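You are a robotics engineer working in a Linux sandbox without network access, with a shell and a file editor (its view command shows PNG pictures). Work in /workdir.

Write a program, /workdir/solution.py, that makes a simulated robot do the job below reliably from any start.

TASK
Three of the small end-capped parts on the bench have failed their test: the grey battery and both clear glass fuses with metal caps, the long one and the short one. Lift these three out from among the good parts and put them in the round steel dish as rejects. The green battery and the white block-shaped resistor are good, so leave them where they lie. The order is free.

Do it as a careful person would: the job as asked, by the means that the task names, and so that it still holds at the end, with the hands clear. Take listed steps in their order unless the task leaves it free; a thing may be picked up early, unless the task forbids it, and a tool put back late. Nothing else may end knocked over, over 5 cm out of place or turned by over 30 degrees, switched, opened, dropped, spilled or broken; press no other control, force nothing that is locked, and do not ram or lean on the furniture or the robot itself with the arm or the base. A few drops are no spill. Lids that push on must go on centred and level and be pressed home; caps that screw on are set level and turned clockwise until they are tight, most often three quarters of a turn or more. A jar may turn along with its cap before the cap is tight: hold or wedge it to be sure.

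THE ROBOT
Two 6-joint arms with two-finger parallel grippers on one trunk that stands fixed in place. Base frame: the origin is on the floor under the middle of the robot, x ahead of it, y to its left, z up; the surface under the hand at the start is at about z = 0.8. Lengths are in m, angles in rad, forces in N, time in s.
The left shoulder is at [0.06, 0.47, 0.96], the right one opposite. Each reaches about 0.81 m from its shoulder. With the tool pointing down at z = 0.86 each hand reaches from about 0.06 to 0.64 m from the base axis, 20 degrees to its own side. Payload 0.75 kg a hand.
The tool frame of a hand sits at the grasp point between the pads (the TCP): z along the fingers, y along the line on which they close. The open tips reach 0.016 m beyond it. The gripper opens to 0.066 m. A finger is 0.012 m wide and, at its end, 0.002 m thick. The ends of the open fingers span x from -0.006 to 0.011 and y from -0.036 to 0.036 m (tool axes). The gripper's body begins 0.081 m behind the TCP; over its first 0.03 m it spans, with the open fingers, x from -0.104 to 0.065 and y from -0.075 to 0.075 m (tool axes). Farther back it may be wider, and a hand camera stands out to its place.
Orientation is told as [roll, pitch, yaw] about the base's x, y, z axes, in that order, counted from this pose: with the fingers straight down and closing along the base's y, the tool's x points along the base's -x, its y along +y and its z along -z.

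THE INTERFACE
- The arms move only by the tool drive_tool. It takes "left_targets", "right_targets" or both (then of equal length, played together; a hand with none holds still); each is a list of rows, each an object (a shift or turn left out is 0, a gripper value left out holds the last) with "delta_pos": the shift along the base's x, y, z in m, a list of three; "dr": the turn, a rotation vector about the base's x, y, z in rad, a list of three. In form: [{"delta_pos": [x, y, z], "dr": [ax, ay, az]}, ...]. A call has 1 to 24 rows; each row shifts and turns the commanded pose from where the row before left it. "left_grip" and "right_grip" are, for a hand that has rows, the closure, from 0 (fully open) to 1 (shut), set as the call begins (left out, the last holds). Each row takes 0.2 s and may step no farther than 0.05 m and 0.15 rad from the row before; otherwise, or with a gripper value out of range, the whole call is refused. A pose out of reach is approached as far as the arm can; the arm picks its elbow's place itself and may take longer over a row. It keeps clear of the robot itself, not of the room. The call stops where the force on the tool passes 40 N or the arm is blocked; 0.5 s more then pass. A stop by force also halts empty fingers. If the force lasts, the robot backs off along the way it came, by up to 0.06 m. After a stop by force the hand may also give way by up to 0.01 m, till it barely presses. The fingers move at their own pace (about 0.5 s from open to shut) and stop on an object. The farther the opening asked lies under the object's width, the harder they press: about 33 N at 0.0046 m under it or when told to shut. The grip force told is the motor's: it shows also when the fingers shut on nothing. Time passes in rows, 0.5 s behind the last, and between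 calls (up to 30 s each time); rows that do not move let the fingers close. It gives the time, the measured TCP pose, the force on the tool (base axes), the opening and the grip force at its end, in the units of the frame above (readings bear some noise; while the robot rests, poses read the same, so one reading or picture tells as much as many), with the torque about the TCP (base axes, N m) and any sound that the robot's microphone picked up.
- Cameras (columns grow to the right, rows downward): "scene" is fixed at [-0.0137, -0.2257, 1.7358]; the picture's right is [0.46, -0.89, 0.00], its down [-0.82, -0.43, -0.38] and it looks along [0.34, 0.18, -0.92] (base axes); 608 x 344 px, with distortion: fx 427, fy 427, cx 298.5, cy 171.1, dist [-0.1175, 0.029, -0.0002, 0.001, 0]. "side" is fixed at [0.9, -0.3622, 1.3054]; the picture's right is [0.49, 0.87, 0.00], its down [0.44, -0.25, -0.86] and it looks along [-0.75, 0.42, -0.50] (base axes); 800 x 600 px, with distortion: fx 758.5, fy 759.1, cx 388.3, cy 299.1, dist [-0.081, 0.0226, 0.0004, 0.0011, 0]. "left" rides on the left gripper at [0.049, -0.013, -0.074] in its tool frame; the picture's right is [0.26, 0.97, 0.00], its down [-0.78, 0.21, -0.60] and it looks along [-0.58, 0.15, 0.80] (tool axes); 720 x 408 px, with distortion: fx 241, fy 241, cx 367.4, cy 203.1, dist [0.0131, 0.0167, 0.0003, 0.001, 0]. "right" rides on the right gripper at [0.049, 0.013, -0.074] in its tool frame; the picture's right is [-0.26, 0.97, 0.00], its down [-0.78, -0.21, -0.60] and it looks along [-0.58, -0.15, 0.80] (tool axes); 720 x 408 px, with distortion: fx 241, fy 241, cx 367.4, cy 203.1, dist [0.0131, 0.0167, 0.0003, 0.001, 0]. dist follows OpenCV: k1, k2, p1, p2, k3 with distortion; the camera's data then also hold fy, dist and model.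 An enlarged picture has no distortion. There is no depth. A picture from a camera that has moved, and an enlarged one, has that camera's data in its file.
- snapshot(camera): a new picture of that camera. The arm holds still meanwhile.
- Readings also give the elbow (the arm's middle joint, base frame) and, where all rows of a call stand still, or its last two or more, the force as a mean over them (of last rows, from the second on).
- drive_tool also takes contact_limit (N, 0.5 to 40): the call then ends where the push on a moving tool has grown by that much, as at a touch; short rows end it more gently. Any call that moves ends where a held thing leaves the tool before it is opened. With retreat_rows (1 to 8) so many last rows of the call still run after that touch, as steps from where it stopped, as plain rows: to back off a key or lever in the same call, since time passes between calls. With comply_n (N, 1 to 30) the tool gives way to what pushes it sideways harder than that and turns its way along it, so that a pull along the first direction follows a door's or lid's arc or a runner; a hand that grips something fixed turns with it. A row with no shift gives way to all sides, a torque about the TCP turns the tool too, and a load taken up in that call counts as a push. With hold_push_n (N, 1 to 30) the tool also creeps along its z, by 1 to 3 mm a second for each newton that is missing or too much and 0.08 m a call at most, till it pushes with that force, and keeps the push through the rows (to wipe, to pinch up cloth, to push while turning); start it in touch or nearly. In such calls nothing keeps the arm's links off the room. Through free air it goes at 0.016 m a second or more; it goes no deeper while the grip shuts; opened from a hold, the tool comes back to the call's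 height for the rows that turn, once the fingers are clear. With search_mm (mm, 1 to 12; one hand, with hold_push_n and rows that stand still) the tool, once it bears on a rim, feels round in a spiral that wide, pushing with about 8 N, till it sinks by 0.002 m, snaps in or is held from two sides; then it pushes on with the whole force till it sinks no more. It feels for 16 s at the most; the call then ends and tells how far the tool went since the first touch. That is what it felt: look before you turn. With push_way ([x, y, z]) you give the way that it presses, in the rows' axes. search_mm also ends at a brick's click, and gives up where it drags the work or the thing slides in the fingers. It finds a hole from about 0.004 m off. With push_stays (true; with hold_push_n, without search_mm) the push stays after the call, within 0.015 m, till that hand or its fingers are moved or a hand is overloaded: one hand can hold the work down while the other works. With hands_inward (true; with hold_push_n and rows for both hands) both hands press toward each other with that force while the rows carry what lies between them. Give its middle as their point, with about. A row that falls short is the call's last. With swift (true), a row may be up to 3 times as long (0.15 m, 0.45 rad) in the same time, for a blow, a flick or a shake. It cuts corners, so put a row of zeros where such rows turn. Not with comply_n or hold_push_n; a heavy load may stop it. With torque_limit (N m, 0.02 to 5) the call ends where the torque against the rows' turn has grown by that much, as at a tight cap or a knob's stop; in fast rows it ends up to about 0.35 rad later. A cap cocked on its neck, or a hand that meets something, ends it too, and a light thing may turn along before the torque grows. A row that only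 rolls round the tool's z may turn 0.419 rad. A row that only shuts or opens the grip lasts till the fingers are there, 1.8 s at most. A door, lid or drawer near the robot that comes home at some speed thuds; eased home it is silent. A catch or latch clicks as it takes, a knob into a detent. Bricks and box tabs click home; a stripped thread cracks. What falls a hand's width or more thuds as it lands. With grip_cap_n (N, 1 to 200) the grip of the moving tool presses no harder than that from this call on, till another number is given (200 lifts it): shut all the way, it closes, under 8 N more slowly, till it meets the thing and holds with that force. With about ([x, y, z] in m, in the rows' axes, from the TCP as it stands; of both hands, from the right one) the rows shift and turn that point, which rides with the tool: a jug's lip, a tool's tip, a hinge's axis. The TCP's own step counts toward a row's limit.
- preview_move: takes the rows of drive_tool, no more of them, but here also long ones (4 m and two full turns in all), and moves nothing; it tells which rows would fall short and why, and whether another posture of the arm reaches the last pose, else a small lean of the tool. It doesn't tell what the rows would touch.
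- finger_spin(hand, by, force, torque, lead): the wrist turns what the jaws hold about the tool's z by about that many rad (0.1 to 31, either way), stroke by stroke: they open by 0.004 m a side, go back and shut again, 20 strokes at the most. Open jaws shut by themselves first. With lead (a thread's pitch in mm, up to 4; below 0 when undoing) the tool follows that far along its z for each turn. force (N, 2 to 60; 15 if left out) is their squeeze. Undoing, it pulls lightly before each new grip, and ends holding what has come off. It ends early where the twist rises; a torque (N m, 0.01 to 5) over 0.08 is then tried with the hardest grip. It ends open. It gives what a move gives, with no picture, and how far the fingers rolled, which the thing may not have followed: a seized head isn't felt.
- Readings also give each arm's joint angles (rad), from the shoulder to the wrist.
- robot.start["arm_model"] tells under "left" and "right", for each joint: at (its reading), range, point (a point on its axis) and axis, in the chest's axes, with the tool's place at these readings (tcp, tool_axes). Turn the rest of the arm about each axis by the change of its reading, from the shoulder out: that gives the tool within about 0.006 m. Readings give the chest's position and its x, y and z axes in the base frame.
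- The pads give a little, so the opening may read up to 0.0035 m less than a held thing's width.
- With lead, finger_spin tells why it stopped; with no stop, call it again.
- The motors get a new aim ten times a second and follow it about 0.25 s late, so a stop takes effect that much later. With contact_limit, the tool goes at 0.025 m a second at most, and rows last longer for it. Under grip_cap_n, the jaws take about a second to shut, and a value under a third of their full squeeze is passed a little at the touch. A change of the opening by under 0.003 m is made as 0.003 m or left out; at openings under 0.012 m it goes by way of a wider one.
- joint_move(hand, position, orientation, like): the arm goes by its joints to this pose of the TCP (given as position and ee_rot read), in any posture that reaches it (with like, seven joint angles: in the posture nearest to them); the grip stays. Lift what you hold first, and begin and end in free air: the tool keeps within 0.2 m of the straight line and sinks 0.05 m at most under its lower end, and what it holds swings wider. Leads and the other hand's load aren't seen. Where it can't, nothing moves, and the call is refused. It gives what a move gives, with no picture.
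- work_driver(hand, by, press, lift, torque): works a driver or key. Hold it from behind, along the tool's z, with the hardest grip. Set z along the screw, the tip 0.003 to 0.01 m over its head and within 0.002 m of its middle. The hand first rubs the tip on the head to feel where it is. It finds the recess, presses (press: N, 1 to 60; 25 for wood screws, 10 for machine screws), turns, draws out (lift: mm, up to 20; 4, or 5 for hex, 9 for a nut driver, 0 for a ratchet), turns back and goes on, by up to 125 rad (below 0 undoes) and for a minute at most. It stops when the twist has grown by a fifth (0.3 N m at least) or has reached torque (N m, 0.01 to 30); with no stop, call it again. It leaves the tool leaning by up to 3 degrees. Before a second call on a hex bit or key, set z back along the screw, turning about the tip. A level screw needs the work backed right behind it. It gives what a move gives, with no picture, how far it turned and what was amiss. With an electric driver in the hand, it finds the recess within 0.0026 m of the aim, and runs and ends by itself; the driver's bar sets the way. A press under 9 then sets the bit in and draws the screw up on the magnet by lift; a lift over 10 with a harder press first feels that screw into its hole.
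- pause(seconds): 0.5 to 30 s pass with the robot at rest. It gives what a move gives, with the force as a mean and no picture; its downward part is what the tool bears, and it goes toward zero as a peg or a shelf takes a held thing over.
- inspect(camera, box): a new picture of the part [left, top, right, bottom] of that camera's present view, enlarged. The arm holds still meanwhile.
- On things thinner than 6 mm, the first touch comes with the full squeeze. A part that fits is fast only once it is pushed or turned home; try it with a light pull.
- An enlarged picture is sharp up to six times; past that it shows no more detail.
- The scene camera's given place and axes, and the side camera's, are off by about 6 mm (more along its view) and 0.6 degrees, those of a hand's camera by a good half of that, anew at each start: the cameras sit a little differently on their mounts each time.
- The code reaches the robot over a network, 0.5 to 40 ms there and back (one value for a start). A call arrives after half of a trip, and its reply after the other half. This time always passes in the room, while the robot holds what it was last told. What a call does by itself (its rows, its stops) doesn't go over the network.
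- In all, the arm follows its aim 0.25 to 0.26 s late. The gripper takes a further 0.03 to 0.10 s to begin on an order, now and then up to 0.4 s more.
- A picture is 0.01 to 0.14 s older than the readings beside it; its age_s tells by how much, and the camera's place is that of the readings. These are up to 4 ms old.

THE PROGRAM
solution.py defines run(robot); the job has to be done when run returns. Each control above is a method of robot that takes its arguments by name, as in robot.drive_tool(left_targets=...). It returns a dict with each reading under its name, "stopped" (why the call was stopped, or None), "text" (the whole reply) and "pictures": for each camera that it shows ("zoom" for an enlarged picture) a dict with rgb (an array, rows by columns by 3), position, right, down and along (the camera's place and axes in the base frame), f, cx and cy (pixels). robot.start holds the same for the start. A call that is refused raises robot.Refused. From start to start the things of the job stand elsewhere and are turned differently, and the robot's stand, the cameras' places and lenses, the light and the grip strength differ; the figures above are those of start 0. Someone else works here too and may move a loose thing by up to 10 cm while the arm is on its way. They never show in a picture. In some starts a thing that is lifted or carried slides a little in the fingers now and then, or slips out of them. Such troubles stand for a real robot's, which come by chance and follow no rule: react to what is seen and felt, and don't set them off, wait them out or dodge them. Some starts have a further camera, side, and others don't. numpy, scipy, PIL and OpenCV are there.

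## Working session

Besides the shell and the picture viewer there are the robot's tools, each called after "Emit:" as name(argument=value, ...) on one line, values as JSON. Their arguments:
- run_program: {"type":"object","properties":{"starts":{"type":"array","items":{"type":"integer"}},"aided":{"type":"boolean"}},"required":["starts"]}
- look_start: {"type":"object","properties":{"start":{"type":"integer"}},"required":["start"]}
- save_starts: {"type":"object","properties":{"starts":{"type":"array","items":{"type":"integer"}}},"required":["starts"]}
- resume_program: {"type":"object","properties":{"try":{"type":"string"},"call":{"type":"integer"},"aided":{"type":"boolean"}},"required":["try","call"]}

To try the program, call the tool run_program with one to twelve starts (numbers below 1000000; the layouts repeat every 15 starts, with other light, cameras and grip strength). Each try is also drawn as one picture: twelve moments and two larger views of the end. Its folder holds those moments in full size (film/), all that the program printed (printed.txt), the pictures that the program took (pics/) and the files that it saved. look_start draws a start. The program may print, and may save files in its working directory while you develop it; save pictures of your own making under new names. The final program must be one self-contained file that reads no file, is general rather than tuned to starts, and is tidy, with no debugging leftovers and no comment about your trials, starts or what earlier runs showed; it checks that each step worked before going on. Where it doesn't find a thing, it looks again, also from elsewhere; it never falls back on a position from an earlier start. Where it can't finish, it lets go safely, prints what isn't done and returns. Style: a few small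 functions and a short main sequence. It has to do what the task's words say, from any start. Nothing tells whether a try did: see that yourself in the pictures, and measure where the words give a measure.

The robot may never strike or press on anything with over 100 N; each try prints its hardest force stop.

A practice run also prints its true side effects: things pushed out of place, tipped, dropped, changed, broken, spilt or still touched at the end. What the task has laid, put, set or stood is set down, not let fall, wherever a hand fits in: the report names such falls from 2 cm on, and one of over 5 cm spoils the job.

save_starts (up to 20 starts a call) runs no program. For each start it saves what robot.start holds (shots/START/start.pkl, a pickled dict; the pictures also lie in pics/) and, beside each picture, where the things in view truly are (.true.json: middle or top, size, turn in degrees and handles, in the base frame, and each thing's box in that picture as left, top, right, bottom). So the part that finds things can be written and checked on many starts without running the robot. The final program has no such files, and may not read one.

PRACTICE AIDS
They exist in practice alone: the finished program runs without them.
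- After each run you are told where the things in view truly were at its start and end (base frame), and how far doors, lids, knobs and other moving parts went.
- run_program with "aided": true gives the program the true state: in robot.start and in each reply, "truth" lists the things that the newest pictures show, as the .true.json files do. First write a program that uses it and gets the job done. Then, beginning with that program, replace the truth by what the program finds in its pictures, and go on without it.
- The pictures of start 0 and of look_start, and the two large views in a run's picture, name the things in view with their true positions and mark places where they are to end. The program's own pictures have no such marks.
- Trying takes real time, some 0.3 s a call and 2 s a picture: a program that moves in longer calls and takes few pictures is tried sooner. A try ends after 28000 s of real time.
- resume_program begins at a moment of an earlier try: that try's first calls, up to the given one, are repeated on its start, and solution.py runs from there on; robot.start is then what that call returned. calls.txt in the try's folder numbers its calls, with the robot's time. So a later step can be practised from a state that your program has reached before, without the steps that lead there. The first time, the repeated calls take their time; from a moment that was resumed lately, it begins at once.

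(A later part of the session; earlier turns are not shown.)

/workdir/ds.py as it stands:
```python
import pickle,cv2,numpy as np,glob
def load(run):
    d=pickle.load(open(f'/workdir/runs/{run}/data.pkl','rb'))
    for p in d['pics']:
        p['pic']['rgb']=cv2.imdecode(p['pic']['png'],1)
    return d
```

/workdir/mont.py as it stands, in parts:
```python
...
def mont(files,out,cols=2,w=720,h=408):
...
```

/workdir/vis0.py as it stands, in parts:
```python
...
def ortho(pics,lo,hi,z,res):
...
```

View /workdir/v/m.png

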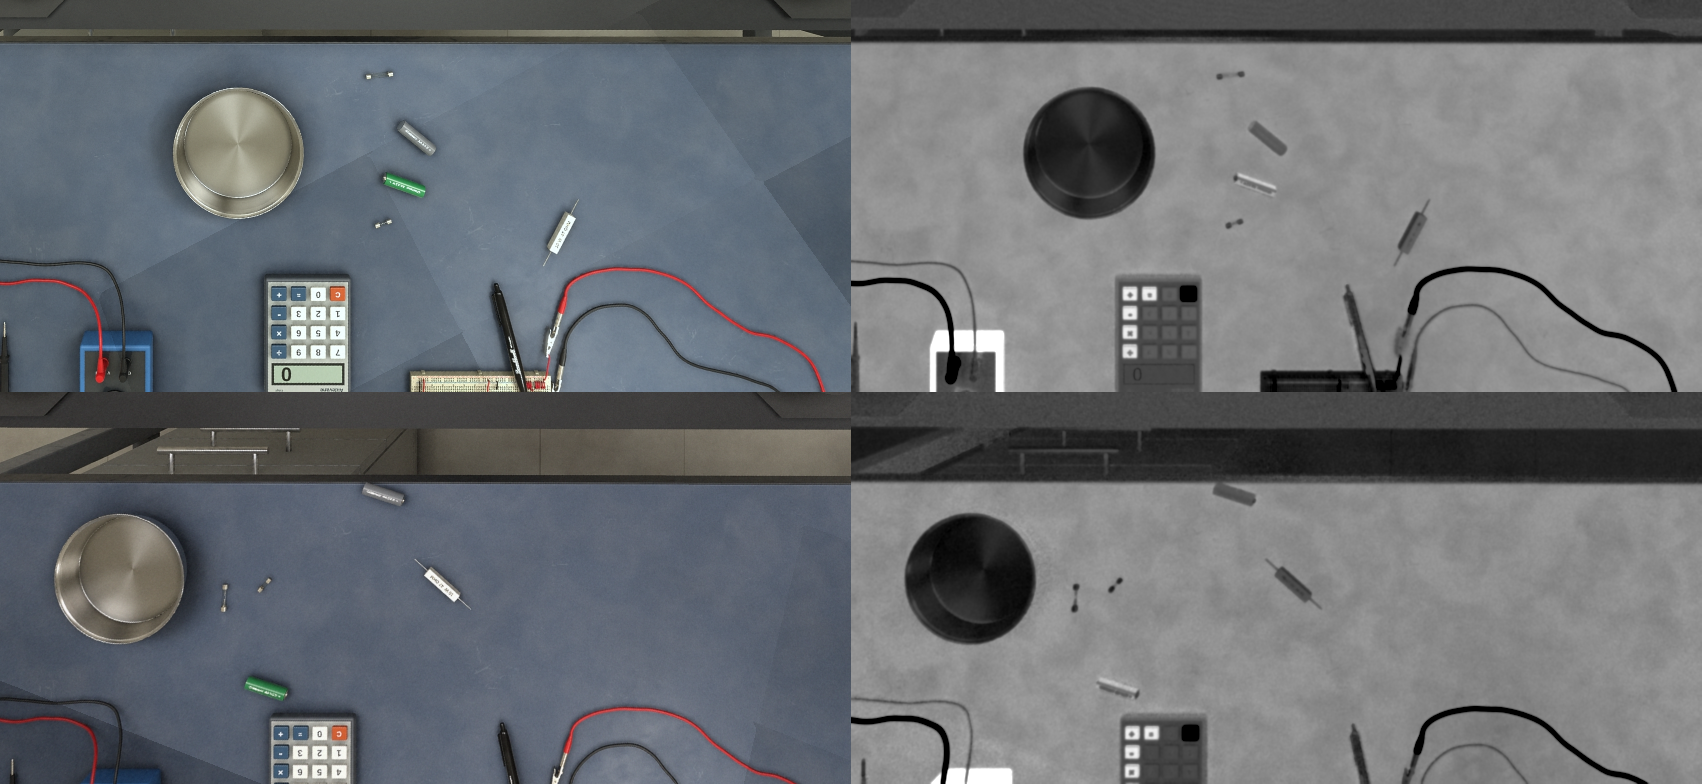

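```bash
cd /workdir; mkdir -p src; cat > src/a_head.py <<'E'
"""Put the grey battery and the two glass fuses into the steel dish."""
from collections import namedtuple

import cv2
import numpy as np
from scipy.spatial.transform import Rotation

Part = namedtuple("Part", "name length width cap")      # cap: length of a fuse's metal end
Sight = namedtuple("Sight", "xy yaw score")

REJECTS = (Part("grey battery", 0.050, 0.014, 0.0),
           Part("long fuse", 0.032, 0.006, 0.006),
           Part("short fuse", 0.020, 0.005, 0.005))

BENCH_Z, DISH_FLOOR_Z, DISH_RIM_Z, DISH_RADIUS = 0.800, 0.814, 0.842, 0.074
BENCH_AREA = np.array([[0.14, -0.60], [0.66, 0.60]])
CELL = 0.0008                                           # pixel size of the top views
E
cat > src/b_see.py <<'E'


# ---------------------------------------------------------------- seeing

def project(picture, points):
    """Pixel positions of points given in the base frame."""
    axes = np.array([picture["right"], picture["down"], picture["along"]])
    local = (np.asarray(points, float) - picture["position"]) @ axes.T
    depth = np.maximum(local[..., 2], 1e-3)
    x, y = local[..., 0] / depth, local[..., 1] / depth
    k1, k2 = picture.get("dist", (0, 0))[:2]
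    r2 = np.minimum(x * x + y * y, 4.0)
    gain = 1 + r2 * (k1 + r2 * k2)
    return np.stack([picture["cx"] + picture["f"] * gain * x,
                     picture["cy"] + picture.get("fy", picture["f"]) * gain * y], -1)


def ramp(values, zero, one):
    return np.clip((values - zero) / (one - zero), 0, 1).astype(np.float32)


def fill_hollows(values, width):
    """Level off every hollow narrower than the width."""
    size = int(width / CELL) | 1
    disc = cv2.getStructuringElement(cv2.MORPH_ELLIPSE, (size, size))
    return cv2.morphologyEx(values, cv2.MORPH_CLOSE, disc)


def colour_classes(picture):
    """Per pixel: blueness, brightness against the blue mat, and tint towards green or red."""
    red, green, blue = np.log(cv2.GaussianBlur(picture["rgb"].astype(np.float32), (0, 0), 1.0) + 8).transpose(2, 0, 1)
    blueness, tint = blue - red, green - (red + blue) / 2
    mat = (blueness > 0.07) & (blueness < 0.7) & (abs(tint) < 0.1)
    level = np.median(green[mat]) if mat.mean() > 0.03 else np.log(120)
    return np.dstack([blueness, green - level, tint]).astype(np.float32)


class TopView:
    """Pictures laid out on a level plane, rows along x and columns along y."""

    def __init__(self, pictures, area, z):
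        self.origin = np.array(area[0], float)
        xs, ys = (np.arange(lo, hi, CELL) for lo, hi in zip(*area))
        self.xy = np.stack(np.broadcast_arrays(xs[:, None], ys[None]), -1)
        points = np.dstack([self.xy, np.full(self.xy.shape[:2], z)])
        layers = np.zeros(points.shape, np.float32)
        inset = np.zeros(points.shape[:2], np.float32)
        for picture in pictures:
            uv = project(picture, points).astype(np.float32)
            margin = np.minimum(uv, np.array(picture["rgb"].shape[1::-1]) - 1 - uv).min(-1)
            take = margin > inset
            layers[take] = cv2.remap(colour_classes(picture), uv, None, cv2.INTER_LINEAR)[take]
            inset[take] = margin[take]
        self.blueness, self.light, self.tint = (np.ascontiguousarray(layers[..., i]) for i in range(3))
        self.lit = (inset > 0) * ramp(self.light, -0.75, -0.45)      # 0 on the robot's black fingers
        self.plain = ramp(abs(self.tint), 0.16, 0.09)                # neither green nor red
        bluish = self.blueness[(self.lit * self.plain > 0.9) & (self.blueness > 0.07)]
        mat_level = np.median(bluish) if bluish.size else 0.25
        self.mat = self.lit * self.plain * ramp(self.blueness, 0.2 * mat_level, 0.6 * mat_level)

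    def best(self, scores):
        """Place and value of the highest score; the middle of the peak where it is flat."""
        smooth = cv2.GaussianBlur(scores.astype(np.float32), (0, 0), 1.0)
        cell = np.unravel_index(smooth.argmax(), smooth.shape)
        return self.xy[cell], cell


def outline(part, yaw):
    """How the part stands out from the mat when it lies at this yaw, and the patch around it."""
    reach = int((part.length / 2 + 0.008) / CELL)
    x, y = np.mgrid[-reach:reach + 1, -reach:reach + 1] * CELL
    along, across = abs(x * np.cos(yaw) + y * np.sin(yaw)), abs(y * np.cos(yaw) - x * np.sin(yaw))
    outside = np.maximum(along - part.length / 2, across - part.width / 2)
    body = ramp(outside, 0.001, 0)
    if part.cap:
        body *= 0.25 + 0.75 * ramp(along - (part.length / 2 - part.cap), -0.001, 0)
    return body, ramp(outside, 0.006, 0.005)


def find_part(view, part, yaws=np.radians(np.arange(0, 180, 7.5))):
    """Best match of the part on the mat; a score of 1 is a perfect one."""
    contrast = fill_hollows(view.blueness, part.width + 0.012) - view.blueness
    if part.cap:
        likeness = ramp(contrast, 0.04, 0.24) * ramp(view.light, -0.5, -0.1)
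    else:
        darkest = -fill_hollows(-view.light, 0.005)
        likeness = ramp(contrast, 0.03, 0.11) * view.lit * ramp(darkest, 0.7, 0.5)
    likeness = (likeness * view.plain).astype(np.float32)
    clutter = np.maximum(likeness, view.lit - view.mat).astype(np.float32) ** 2
    scores = []
    for yaw in yaws:
        body, patch = outline(part, yaw)
        scores.append((2 * cv2.filter2D(likeness, -1, body) - cv2.filter2D(clutter, -1, patch)) / (body ** 2).sum())
    scores = np.array(scores)
    xy, cell = view.best(scores.max(0))
    at_best = scores[:, cell[0], cell[1]]
    return Sight(xy, yaws[at_best.argmax()], float(at_best.max()))


def find_dish(view):
    """Centre of the circle with most steel just inside it and mat just outside; score is that share."""
    steel = (view.lit - view.mat) * view.plain
    rows, columns = steel.shape

    def shifted(layer, radius, angle):
        shift = radius / CELL * np.array([np.sin(angle), np.cos(angle)])
        return cv2.warpAffine(layer.astype(np.float32), np.c_[np.eye(2), -shift], (columns, rows), flags=cv2.INTER_NEAREST)

    angles = np.linspace(0, 2 * np.pi, 48, endpoint=False)
    scores = sum(shifted(steel, DISH_RADIUS - gap, angle) * shifted(view.mat, DISH_RADIUS + gap, angle)
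                 * shifted(1 - view.mat, DISH_RADIUS - 0.03, angle)
                 for angle in angles for gap in (0.003, 0.009)) / (2 * len(angles))
    xy, cell = view.best(scores)
    return Sight(xy, 0.0, float(scores[cell]))
E
cat src/a_head.py src/b_see.py > see.py
cat > t1.py <<'E'
from ds import *; from see import *; import time
N={'grey battery':'grey penlight cell','long fuse':'long glass fuse','short fuse':'short glass fuse'}
def dy(a,b): return (np.degrees(a)-b+90)%180-90
for run in ['003_start0','003_start1','003_start3','003_start6']:
    d=load(run); P=[p for p in d['pics'] if p['tag']=='tile']; T=P[-1]['truth']
    t0=time.time(); v=TopView([p['pic'] for p in P],BENCH_AREA,0.805); t1=time.time()
    for part in REJECTS:
        s=find_part(v,part); t=T[N[part.name]]
        import copy; v2=copy.copy(v); m=np.linalg.norm(v.xy-s.xy,axis=-1)<part.length/2+0.005
        v2.plain=v.plain*~m; s2=find_part(v2,part)
        print(run,part.name,np.round((s.xy-t['centre'][:2])*1e3,1),round(dy(s.yaw,t['yaw']),1),round(s.score,2),'second',s2.xy.round(3),round(s2.score,2))
    t2=time.time()
    v=TopView([p['pic'] for p in P],BENCH_AREA,DISH_RIM_Z); s=find_dish(v)
    print('  dish',np.round((s.xy-T['steel parts dish']['centre'][:2])*1e3,1),round(s.score,2),'time',round(t1-t0,1),round(t2-t1,1),round(time.time()-t2,1))
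    for part in REJECTS:
        o=[]
        for p in d['pics']:
            if p['tag'].endswith(N[part.name]) and p['tag'].split()[0] in('over','high','highz','lowz','touchz'):
                t=p['truth'][N[part.name]]; c=np.array(t['centre'][:2])
                v=TopView([p['pic']],[c-0.06,c+0.06],0.8+part.width/2); s=find_part(v,part)
                o.append('%s %s %.0f %.2f'%(p['tag'].split()[0],np.round((s.xy-c)*1e3,1),dy(s.yaw,t['yaw']),s.score))
        print('   ',part.name,' | '.join(o))
    o=[]
    for p in d['pics']:
        if p['tag'].split()[0] in ('dish','left') and p['reading']:
            c=np.array(p['truth']['steel parts dish']['centre'][:2]); q=np.array(p['reading'][p['cam']+'_position'][:2])
            s=find_dish(TopView([p['pic']],[q-0.2,q+0.2],DISH_RIM_Z))
            o.append('d=%.2f %s %.2f'%(np.linalg.norm(q-c),np.round((s.xy-c)*1e3),s.score))
    print('    dish',' | '.join(o))
E
python3 t1.py
```

```text
003_start0 grey battery [ 4. -5.] 1.5 0.94 second [ 0.487 -0.158] 0.66
003_start0 long fuse [ 2.  -5.8] 1.5 0.73 second [ 0.425 -0.059] 0.36
003_start0 short fuse [ 2.6 -6.8] -4.0 0.72 second [ 0.239 -0.039] 0.45
  dish [ 2.2 -7.2] 0.98 time 1.3 10.7 1.7
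    grey battery over [0.  6.4] 2 0.91 | high [-2.4  5.6] 2 0.90 | highz [-2.4  5.6] 2 0.90 | lowz [-2.4  5.6] 2 0.87 | touchz [-2.4  7.2] 2 0.70
    long fuse over [53.6 -0.8] -74 0.00 | high [-16.8 -60. ] -88 0.33 | highz [ 13.6 -59.2] 76 0.38 | lowz [ 52.8 -46.4] -36 0.16 | touchz [ 5.6 59.2] 84 0.26
    short fuse over [26.4 16.8] 11 0.00 | high [-13.6 -60. ] 71 0.36 | highz [-54.4 -56.8] 71 0.28 | lowz [-56.8 -44. ] 11 0.09 | touchz [-1.6 59.2] 71 0.40
    dish d=0.03 [-1.  2.] 0.36 | d=0.03 [1. 2.] 0.43 | d=0.19 [-174.  147.] 0.07 | d=0.19 [-178.  329.] 0.13 | d=0.20 [295. 250.] 0.08 | d=0.20 [156. 295.] 0.11
003_start1 grey battery [12.  2.] -3.0 0.73 second [ 0.593 -0.151] 0.66
003_start1 long fuse [301.8 229.8] 43.0 0.2 second [0.648 0.431] 0.09
003_start1 short fuse [238.6 232.4] 22.0 0.23 second [0.659 0.426] 0.06
  dish [6.6 0. ] 0.61 time 1.2 10.5 1.4
    grey battery over [-4.  0.] 4 0.92 | high [-2.4  0.8] 4 0.91 | highz [-2.4  0.8] 4 0.92 | lowz [-0.8  0.8] 4 0.90 | touchz [-0.8  0.8] 4 0.89
    long fuse over [12.  59.2] -62 0.15 | high [-5.6 59.2] -62 0.18 | highz [ 59.2 -50.4] 28 0.24 | lowz [  2.4 -51.2] 28 0.20 | touchz [ 56.8 -48. ] 20 0.15
    short fuse over [ 0.  15.2] -0 0.07 | high [ 4.8 59.2] -83 0.36 | highz [-1.6  0.8] -0 0.44 | lowz [55.2 44. ] 44 0.31 | touchz [-60.    5.6] 7 0.47
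    dish d=0.33 [118. 301.] 0.13 | d=0.33 [ 10. 339.] 0.04 | d=0.01 [-1.  4.] 0.42 | d=0.01 [-2.  4.] 0.49 | d=0.03 [-2.  2.] 0.37 | d=0.03 [1. 5.] 0.38
003_start3 grey battery [10.8  1. ] 3.0 0.88 second [ 0.543 -0.154] 0.66
003_start3 long fuse [9.8 1.8] -4.5 0.53 second [ 0.366 -0.17 ] 0.31
003_start3 short fuse [9.6 1.8] -2.0 0.59 second [ 0.614 -0.362] 0.39
  dish [9.2 0.6] 0.81 time 1.3 10.3 1.6
    grey battery over [-6.4  5.6] 3 0.73 | high [-3.2  5.6] 3 0.74 | highz [-4.   4.8] 3 0.75 | lowz [-1.6  6.4] 3 0.74 | touchz [1.6 8.8] 3 0.77
    long fuse over [-4.8  7.2] -4 0.61 | high [-3.2  4. ] -4 0.61 | highz [-2.4  4. ] -4 0.60 | lowz [-1.6  2.4] -4 0.56 | touchz [-1.6  1.6] -4 0.51
    short fuse over [-5.6  8. ] -2 0.46 | high [-3.2  3.2] -2 0.53 | highz [-3.2  3.2] -2 0.60 | lowz [26.4 59.2] 43 0.50 | touchz [-1.6  1.6] -2 0.47
    dish d=0.03 [-1.  3.] 0.30 | d=0.04 [3. 6.] 0.34 | d=0.11 [-9.  8.] 0.34 | d=0.11 [-8.  8.] 0.30 | d=0.15 [-8.  6.] 0.21 | d=0.15 [-7.  8.] 0.16
003_start6 grey battery [-16.2 -14. ] 3.0 0.94 second [ 0.656 -0.493] 0.58
003_start6 long fuse [ 213.2 -727.4] 11.5 0.21 second [0.563 0.479] 0.19
003_start6 short fuse [ 249.2 -165.6] -84.0 0.35 second [ 0.61 -0.6 ] 0.24
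  dish [-13.2 -10. ] 0.78 time 1.0 10.1 1.6
    grey battery over [  4.  -16.8] -4 0.86 | high [  3.2 -12.8] 3 0.82 | highz [  3.2 -12.8] 3 0.83 | lowz [  2.4 -10.4] 3 0.77 | touchz [  3.2 -10.4] -4 0.74
    long fuse over [-50.4  50.4] -26 0.01 | high [-60.   53.6] -71 0.42 | highz [-60.  -29.6] -71 0.35 | lowz [-24.8 -58.4] 26 0.22 | touchz [-10.4  58.4] 12 0.29
    short fuse over [-60. -20.] -84 0.37 | high [-60.  -24.8] -84 0.39 | highz [-60.   29.6] -84 0.35 | lowz [-45.6  54.4] 51 0.22 | touchz [-39.2  55.2] 44 0.20
    dish d=0.43 [ 75. 301.] 0.17 | d=0.43 [105. 459.] 0.08 | d=0.24 [144. 142.] 0.17 | d=0.24 [142. 316.] 0.08 | d=0.12 [  5. -25.] 0.26 | d=0.12 [13. -9.] 0.12
```

```bash
cd /workdir; cat > t2.py <<'E'
from ds import *; from see import *; from vis0 import ortho
N={'grey battery':'grey penlight cell','long fuse':'long glass fuse','short fuse':'short glass fuse'}
rows=[]
for run in ['003_start0','003_start1','003_start3','003_start6']:
  d=load(run)
  for part in REJECTS[1:]:
    row=[]
    for tag in ['tile','highz '+N[part.name]]:
        P=[p for p in d['pics'] if p['tag']==tag]; c=np.array(P[-1]['truth'][N[part.name]]['centre'][:2]); A=[c-0.036,c+0.036]
        v=TopView([p['pic'] for p in P],A,0.803); o,_=ortho([p['pic'] for p in P],A[0],A[1],0.803,CELL)
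        con=fill_hollows(v.blueness,0.018)-v.blueness
        g=lambda a: np.dstack([np.clip(a*255,0,255)]*3)
        row+=[o[:,:,::-1],g(con*2),g(v.light*0.5+0.5),g(v.tint*2.5+0.5),g(v.mat)]
        print(run,part.name,tag,'blue',np.percentile(v.blueness,[5,50,95]).round(2),'tint',np.percentile(v.tint,[0.3,50,99.7]).round(2))
    rows.append(np.hstack([cv2.resize(x.astype(np.uint8),(160,160),interpolation=cv2.INTER_NEAREST) for x in row]))
cv2.imwrite('v/m.png',np.vstack(rows))
E
python3 t2.py
```

```text
003_start0 long fuse tile blue [0.15 0.22 0.24] tint [-0.    0.01  0.05]
003_start0 long fuse highz long glass fuse blue [-0.12  0.08  0.11] tint [-0.01  0.01  0.06]
003_start0 short fuse tile blue [0.2  0.22 0.24] tint [-0.    0.01  0.59]
003_start0 short fuse highz short glass fuse blue [-0.09  0.08  0.1 ] tint [-0.01  0.01  0.07]
003_start1 long fuse tile blue [0.01 0.06 0.09] tint [-0.03 -0.01  0.03]
003_start1 long fuse highz long glass fuse blue [-0.02  0.14  0.17] tint [-0.01  0.01  0.07]
003_start1 short fuse tile blue [0.04 0.07 0.09] tint [-0.02 -0.01  0.02]
003_start1 short fuse highz short glass fuse blue [-0.03  0.16  0.18] tint [-0.01  0.    0.72]
003_start3 long fuse tile blue [0.18 0.22 0.25] tint [-0.05 -0.02  0.03]
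003_start3 long fuse highz long glass fuse blue [0.01 0.21 0.23] tint [-0.03 -0.02  0.05]
003_start3 short fuse tile blue [0.19 0.22 0.24] tint [-0.04 -0.02  0.03]
003_start3 short fuse highz short glass fuse blue [0.   0.2  0.22] tint [-0.03 -0.02  0.04]
003_start6 long fuse tile blue [0.1  0.12 0.15] tint [-0.01  0.    0.04]
003_start6 long fuse highz long glass fuse blue [-0.11  0.08  0.11] tint [-0.01 -0.    0.06]
003_start6 short fuse tile blue [0.1  0.12 0.14] tint [-0.01  0.    0.04]
003_start6 short fuse highz short glass fuse blue [-0.09  0.08  0.11] tint [-0.02 -0.    0.05]
```

View /workdir/v/m.png

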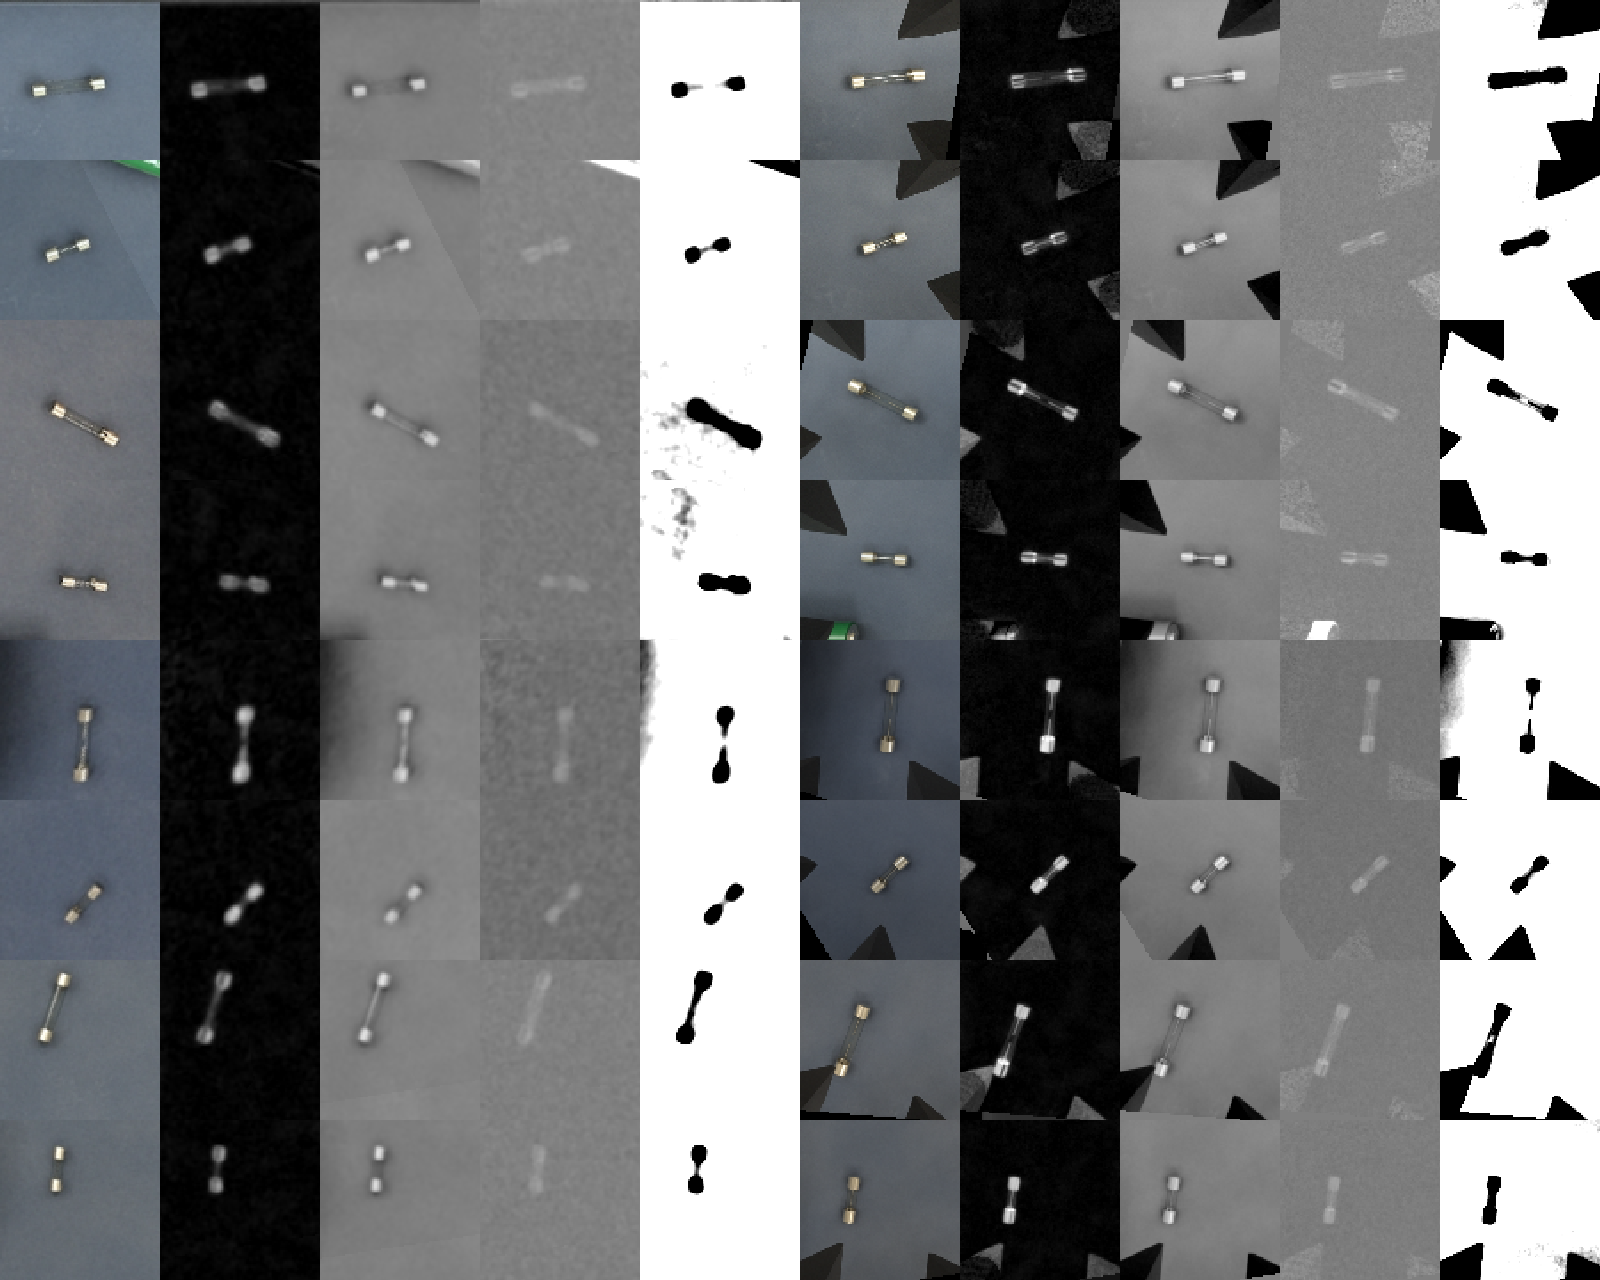

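```bash
cd /workdir; cat > t3.py <<'E'
from ds import *; from see import *; from scipy.spatial.transform import Rotation as Rot
R0=np.diag([-1.,1,-1])
ims=[]
for run,tag in [('003_start0','lowz grey'),('003_start0','lowz short'),('003_start3','lowz short'),('003_start1','lowz grey'),('003_start1','lowz long'),('003_start6','lowz short')]:
    d=load(run); p=[p for p in d['pics'] if p['tag'].startswith(tag)][0]; h=p['cam']; r=p['reading']
    P=np.array(r[h+'_position']);R=Rot.from_euler('xyz',r[h+'_ee_rot']).as_matrix()@R0
    xs=np.arange(0.02,-0.03,-0.0001);ys=np.arange(-0.03,0.03,0.0001)
    G=np.stack(np.broadcast_arrays(xs[:,None],ys[None],0.016),-1)
    uv=project(p['pic'],G@R.T+P).astype(np.float32)
    im=cv2.remap(p['pic']['rgb'],uv,None,cv2.INTER_LINEAR)[:,:,::-1]; im=np.clip(im*1.6,0,255).astype(np.uint8).copy()
    for k in range(0,600,50): cv2.line(im,(k,0),(k,500),(0,255,255) if k==300 else (0,110,110),1)
    for k in range(0,500,50): cv2.line(im,(0,k),(600,k),(0,255,255) if k==200 else (0,110,110),1)
    cv2.putText(im,f"{run} {h} op {r[h+'_opening']}",(5,20),0,0.6,(0,0,255),2); ims.append(im[:500,:600])
    print(h,(p['pic']['position']-P)@R)
cv2.imwrite('v/m.png',np.vstack([np.hstack(ims[:3]),np.hstack(ims[3:])]))
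E
python3 t3.py
```

```text
right [ 0.04828275  0.01296159 -0.07447593]
right [ 0.04847573  0.01207855 -0.07432431]
right [ 0.0480289   0.0127218  -0.07455167]
left [ 0.04990613 -0.01373012 -0.07447303]
left [ 0.0472269  -0.01361861 -0.07454457]
left [ 0.04868914 -0.01427498 -0.07437596]
```

View /workdir/v/m.png

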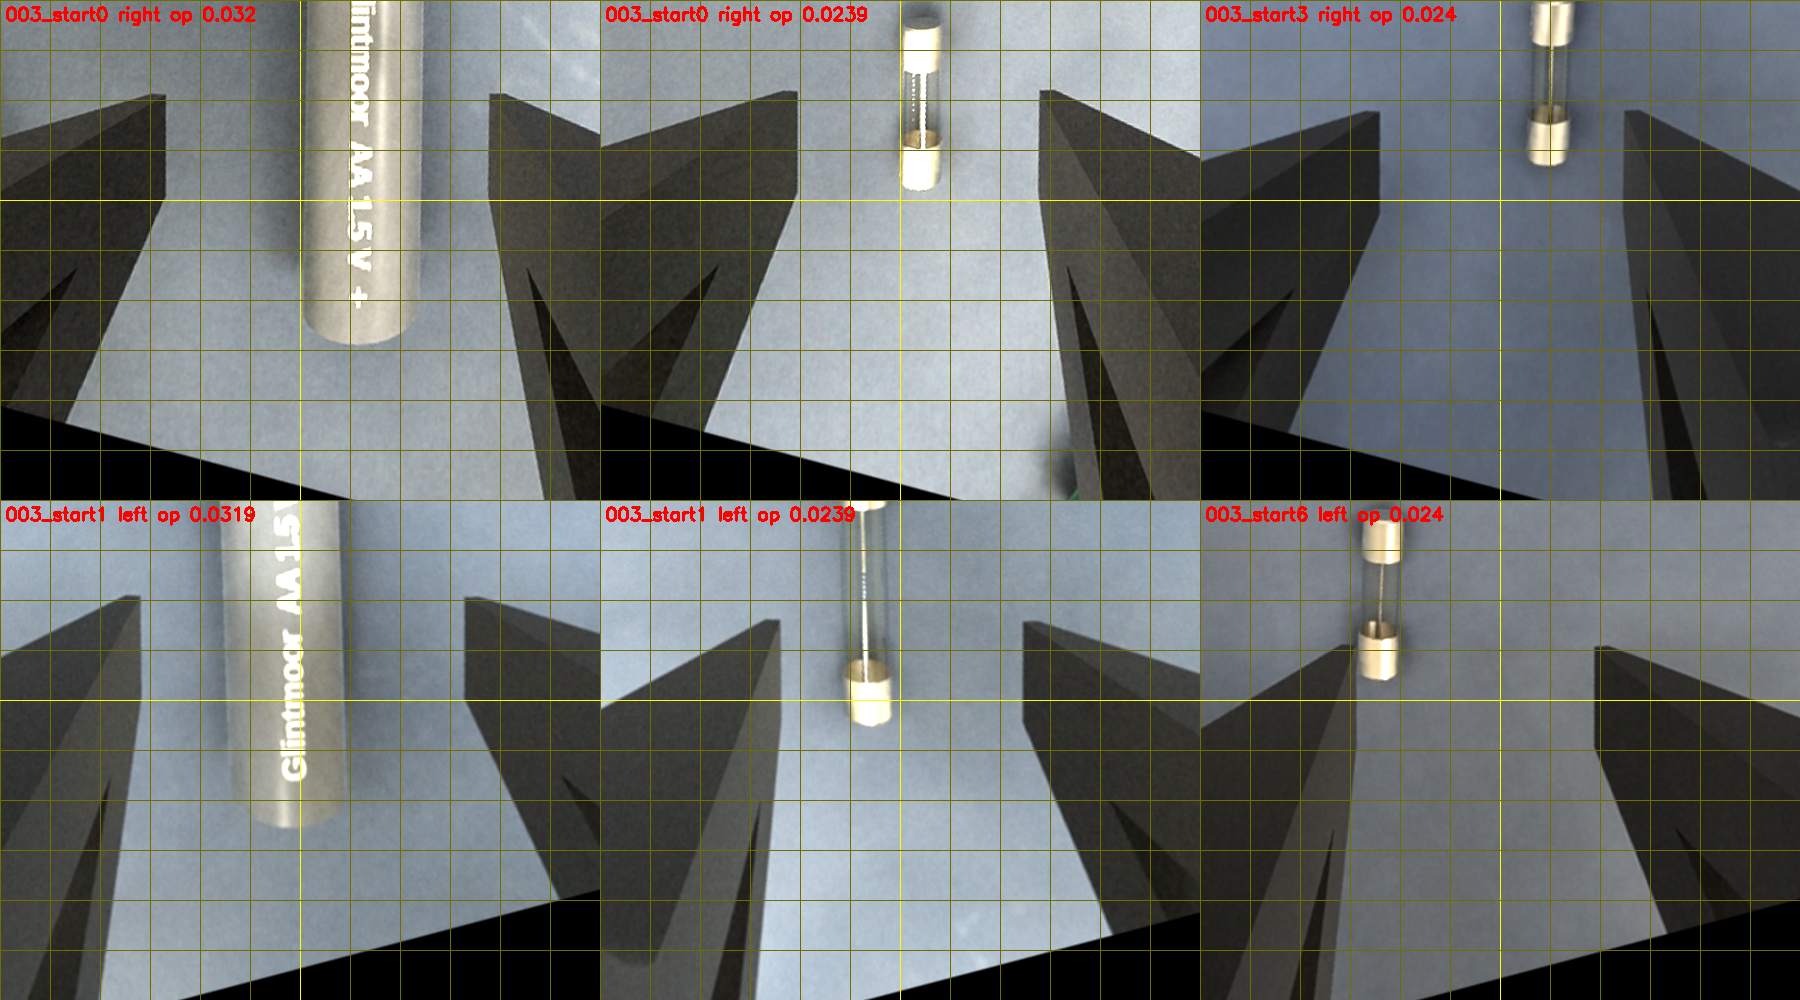

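```bash
cd /workdir; python3 -c "
from ds import *; from mont import mont
ims=[]
for run in ['003_start0','003_start1','003_start3']:
    d=load(run)
    ims+=[p['pic']['rgb'][:,130:480,::-1].copy() for p in d['pics'] if p['tag']=='end']
mont(ims,'v/m.png',3,420,420)
"
```

```text
(no output)
```

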